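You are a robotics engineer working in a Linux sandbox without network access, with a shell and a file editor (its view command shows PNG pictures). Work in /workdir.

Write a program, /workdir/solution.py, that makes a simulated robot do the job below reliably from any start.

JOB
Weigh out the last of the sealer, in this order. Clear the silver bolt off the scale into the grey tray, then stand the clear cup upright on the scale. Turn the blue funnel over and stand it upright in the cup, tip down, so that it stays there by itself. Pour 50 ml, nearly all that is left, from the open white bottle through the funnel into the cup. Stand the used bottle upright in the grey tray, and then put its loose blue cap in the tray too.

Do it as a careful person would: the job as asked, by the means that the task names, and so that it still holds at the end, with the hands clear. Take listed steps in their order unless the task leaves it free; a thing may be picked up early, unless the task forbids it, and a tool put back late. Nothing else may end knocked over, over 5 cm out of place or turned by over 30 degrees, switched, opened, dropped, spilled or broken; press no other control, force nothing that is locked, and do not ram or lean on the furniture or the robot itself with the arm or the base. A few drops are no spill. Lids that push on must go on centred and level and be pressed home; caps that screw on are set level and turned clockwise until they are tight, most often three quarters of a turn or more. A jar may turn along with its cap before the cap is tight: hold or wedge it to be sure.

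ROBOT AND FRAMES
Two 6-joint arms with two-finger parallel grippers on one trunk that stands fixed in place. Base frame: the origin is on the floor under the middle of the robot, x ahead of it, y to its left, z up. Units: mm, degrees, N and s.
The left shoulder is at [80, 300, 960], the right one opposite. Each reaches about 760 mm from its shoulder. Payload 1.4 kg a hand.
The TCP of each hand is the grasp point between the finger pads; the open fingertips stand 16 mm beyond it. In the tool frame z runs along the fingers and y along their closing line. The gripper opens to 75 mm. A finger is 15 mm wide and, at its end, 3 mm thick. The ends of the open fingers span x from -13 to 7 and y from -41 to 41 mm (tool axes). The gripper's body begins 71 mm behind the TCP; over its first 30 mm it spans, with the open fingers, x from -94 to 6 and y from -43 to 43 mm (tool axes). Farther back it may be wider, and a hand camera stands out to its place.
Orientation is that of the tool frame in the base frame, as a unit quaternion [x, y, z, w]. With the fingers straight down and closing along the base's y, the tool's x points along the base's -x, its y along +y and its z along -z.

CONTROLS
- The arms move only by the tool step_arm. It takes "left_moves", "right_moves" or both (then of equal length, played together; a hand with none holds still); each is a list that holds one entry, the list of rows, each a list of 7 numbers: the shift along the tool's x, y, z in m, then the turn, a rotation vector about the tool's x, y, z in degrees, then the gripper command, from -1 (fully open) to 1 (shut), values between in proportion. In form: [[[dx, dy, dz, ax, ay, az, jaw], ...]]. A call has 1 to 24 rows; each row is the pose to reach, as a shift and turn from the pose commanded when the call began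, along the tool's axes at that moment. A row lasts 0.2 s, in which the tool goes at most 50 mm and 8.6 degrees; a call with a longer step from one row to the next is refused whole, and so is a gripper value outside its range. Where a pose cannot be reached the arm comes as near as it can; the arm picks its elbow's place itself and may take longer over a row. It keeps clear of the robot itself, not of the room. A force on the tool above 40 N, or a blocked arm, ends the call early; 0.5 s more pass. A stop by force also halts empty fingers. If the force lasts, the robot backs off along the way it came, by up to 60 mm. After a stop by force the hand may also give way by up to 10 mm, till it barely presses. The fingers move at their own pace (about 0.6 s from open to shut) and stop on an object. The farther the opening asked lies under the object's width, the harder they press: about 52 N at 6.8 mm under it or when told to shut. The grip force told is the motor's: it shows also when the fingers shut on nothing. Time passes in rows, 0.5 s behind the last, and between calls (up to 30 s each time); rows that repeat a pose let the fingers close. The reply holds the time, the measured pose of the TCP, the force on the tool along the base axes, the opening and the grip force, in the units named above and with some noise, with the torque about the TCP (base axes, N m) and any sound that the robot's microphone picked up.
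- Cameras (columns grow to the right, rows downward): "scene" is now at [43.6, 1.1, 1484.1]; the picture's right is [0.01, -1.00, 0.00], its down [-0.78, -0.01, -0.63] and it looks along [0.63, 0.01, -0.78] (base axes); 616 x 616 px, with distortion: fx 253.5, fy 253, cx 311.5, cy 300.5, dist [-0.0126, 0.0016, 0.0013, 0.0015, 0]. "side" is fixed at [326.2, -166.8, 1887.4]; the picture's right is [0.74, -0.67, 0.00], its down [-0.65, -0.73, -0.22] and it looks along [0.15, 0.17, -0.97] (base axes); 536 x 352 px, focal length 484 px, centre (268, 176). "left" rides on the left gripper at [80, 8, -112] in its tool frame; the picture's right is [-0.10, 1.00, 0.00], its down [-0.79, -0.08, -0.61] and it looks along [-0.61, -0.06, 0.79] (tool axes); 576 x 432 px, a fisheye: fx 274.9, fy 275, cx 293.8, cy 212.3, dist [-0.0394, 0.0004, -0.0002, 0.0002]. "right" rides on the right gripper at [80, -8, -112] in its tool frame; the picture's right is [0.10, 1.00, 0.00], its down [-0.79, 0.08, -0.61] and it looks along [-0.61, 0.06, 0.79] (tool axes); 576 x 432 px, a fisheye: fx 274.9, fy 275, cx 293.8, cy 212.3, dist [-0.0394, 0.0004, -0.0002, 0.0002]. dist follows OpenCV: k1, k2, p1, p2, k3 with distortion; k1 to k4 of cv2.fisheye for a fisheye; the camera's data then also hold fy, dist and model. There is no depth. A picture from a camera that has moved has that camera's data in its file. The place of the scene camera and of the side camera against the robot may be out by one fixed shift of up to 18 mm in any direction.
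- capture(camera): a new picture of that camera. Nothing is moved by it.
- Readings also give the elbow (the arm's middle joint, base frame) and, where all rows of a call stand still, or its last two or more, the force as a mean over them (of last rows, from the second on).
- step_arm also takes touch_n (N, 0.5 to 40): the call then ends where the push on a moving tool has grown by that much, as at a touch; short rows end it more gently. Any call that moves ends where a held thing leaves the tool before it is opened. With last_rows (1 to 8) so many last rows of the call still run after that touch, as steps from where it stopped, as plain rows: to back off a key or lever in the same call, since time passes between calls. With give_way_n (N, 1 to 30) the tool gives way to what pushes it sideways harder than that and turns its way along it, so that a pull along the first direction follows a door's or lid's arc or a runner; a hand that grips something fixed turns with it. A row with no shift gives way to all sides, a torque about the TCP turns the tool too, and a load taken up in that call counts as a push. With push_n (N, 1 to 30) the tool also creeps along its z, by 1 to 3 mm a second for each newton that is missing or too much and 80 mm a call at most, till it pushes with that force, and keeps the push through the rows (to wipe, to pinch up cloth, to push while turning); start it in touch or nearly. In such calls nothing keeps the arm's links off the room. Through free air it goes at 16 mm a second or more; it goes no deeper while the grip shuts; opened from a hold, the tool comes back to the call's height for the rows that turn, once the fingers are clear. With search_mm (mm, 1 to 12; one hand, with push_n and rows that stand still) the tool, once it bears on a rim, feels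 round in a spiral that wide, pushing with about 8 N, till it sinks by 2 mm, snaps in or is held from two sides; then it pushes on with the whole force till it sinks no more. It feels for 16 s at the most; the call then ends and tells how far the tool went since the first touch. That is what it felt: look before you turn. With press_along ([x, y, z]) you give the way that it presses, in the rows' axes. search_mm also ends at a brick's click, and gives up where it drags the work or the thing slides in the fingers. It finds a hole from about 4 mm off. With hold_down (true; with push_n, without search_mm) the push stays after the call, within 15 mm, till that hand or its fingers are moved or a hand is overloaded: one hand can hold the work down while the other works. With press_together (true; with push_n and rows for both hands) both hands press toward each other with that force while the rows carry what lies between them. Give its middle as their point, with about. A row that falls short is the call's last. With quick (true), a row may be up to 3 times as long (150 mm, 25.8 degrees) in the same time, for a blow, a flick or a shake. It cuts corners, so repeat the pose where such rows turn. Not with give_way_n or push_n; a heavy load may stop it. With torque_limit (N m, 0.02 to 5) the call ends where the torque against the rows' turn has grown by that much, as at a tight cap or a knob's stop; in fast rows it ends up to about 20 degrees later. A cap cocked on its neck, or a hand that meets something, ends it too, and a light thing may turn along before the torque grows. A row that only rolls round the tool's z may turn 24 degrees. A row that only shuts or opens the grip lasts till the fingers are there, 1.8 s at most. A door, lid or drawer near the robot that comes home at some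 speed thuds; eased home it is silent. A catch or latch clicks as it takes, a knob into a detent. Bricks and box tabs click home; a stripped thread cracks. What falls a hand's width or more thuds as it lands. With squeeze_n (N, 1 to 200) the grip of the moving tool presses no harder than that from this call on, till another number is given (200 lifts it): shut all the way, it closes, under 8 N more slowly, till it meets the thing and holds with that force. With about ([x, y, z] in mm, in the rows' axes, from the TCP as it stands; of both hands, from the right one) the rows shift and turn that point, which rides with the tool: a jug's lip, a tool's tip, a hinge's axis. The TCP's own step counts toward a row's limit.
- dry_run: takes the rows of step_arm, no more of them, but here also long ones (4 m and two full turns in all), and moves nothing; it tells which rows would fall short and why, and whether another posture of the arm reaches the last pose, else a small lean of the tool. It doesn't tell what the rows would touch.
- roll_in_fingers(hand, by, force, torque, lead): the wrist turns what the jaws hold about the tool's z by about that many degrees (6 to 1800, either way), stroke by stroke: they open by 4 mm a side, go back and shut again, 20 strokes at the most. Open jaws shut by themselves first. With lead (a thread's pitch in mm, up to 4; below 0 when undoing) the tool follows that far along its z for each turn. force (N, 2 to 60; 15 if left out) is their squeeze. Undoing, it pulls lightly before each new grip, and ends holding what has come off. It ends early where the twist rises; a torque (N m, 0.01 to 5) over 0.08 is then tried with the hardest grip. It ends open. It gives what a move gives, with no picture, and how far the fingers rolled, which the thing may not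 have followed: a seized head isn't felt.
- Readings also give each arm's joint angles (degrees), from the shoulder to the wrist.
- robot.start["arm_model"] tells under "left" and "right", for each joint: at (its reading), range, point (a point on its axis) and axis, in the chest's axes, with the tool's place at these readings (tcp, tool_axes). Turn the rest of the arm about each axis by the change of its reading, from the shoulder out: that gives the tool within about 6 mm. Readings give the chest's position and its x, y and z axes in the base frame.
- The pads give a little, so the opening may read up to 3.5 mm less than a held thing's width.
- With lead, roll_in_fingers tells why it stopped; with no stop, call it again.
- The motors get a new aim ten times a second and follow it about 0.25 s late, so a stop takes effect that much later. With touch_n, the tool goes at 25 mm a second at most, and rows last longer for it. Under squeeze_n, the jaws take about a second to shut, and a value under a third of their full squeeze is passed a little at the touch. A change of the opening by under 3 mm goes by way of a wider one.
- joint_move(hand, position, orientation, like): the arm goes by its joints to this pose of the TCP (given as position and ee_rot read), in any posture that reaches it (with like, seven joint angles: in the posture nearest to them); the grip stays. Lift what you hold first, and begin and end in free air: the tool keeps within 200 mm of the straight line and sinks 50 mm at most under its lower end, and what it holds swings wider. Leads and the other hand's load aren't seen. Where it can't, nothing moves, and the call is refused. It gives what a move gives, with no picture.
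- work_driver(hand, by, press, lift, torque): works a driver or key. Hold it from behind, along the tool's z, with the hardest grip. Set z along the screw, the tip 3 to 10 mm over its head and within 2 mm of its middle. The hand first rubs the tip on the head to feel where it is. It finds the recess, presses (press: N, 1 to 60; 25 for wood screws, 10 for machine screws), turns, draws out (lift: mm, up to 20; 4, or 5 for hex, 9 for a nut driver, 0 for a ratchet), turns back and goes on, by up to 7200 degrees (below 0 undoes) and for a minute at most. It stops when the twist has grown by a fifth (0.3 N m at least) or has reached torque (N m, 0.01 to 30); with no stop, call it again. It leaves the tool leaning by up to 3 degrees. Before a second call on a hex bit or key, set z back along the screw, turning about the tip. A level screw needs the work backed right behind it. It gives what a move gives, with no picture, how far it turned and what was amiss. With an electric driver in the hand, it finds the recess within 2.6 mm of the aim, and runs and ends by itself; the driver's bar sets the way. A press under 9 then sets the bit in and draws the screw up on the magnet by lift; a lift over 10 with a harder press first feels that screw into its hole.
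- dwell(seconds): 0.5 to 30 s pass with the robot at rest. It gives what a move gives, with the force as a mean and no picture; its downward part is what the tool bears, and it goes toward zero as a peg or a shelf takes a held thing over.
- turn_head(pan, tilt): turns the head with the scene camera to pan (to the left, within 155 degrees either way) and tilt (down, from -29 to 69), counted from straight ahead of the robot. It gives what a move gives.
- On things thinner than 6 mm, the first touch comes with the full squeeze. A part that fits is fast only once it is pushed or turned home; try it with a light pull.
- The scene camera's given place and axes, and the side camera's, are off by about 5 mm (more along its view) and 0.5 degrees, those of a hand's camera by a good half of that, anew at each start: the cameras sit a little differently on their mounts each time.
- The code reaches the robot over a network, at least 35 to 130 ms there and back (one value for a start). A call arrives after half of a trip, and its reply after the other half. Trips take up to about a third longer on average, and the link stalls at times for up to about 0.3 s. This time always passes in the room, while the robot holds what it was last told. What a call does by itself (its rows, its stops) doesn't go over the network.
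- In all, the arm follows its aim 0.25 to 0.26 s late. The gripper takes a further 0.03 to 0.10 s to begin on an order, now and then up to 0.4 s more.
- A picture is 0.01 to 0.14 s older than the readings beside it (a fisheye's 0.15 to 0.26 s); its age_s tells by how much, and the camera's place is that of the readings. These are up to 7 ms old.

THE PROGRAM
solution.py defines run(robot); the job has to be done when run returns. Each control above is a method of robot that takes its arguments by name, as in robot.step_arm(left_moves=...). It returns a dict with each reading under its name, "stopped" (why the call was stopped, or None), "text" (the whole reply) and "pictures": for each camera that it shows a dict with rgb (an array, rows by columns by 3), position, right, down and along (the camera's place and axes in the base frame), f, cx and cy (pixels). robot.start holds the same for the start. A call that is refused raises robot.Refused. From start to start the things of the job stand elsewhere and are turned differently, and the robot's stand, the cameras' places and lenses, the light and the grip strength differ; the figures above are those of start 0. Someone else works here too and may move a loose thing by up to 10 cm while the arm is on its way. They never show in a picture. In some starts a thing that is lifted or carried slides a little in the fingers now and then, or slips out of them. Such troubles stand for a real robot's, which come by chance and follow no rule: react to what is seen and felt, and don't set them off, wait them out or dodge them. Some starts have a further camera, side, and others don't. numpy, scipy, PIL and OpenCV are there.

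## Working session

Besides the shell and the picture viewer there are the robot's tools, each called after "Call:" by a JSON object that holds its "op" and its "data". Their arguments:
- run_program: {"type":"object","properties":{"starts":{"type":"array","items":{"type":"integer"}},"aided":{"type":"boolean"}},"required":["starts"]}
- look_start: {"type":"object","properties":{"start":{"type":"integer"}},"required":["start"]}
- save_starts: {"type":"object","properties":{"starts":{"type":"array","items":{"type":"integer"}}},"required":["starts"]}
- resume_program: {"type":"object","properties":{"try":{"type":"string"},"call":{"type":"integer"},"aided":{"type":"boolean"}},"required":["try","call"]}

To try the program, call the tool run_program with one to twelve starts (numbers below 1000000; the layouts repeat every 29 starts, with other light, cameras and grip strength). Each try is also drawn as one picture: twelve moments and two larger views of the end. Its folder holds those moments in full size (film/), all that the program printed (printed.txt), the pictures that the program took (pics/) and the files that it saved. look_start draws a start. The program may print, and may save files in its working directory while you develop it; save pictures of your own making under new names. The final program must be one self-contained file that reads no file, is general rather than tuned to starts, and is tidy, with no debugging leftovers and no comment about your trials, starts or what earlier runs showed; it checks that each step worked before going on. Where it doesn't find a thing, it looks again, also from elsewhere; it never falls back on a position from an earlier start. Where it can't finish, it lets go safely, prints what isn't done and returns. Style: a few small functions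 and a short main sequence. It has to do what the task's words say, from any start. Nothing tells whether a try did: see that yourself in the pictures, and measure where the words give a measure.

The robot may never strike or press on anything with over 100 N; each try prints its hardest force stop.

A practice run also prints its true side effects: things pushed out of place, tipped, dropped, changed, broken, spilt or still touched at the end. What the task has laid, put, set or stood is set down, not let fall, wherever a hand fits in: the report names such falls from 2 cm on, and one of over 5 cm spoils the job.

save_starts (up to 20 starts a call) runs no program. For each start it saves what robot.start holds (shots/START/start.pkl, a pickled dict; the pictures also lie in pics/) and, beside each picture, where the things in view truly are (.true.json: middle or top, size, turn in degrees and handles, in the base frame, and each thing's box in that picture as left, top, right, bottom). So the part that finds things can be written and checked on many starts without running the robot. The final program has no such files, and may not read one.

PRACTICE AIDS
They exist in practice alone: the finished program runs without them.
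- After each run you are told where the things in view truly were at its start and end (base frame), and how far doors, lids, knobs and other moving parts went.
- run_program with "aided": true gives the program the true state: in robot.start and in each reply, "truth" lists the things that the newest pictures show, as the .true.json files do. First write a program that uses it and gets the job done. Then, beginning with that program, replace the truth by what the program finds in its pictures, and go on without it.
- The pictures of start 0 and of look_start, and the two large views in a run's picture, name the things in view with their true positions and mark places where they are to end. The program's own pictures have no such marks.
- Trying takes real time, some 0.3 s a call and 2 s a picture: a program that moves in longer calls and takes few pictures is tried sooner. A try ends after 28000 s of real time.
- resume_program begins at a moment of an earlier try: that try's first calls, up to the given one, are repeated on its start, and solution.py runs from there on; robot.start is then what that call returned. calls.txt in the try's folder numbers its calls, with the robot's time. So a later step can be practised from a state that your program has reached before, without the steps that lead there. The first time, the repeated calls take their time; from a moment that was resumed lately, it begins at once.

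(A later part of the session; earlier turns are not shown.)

View /workdir/dev/a.png

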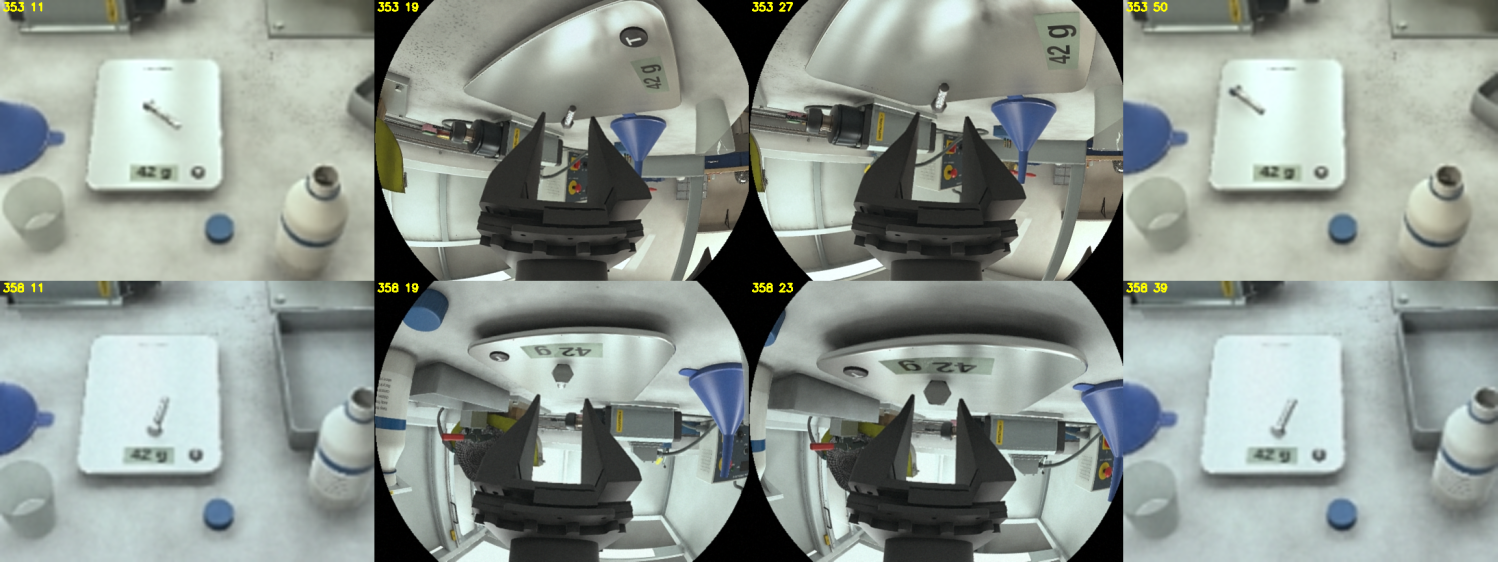

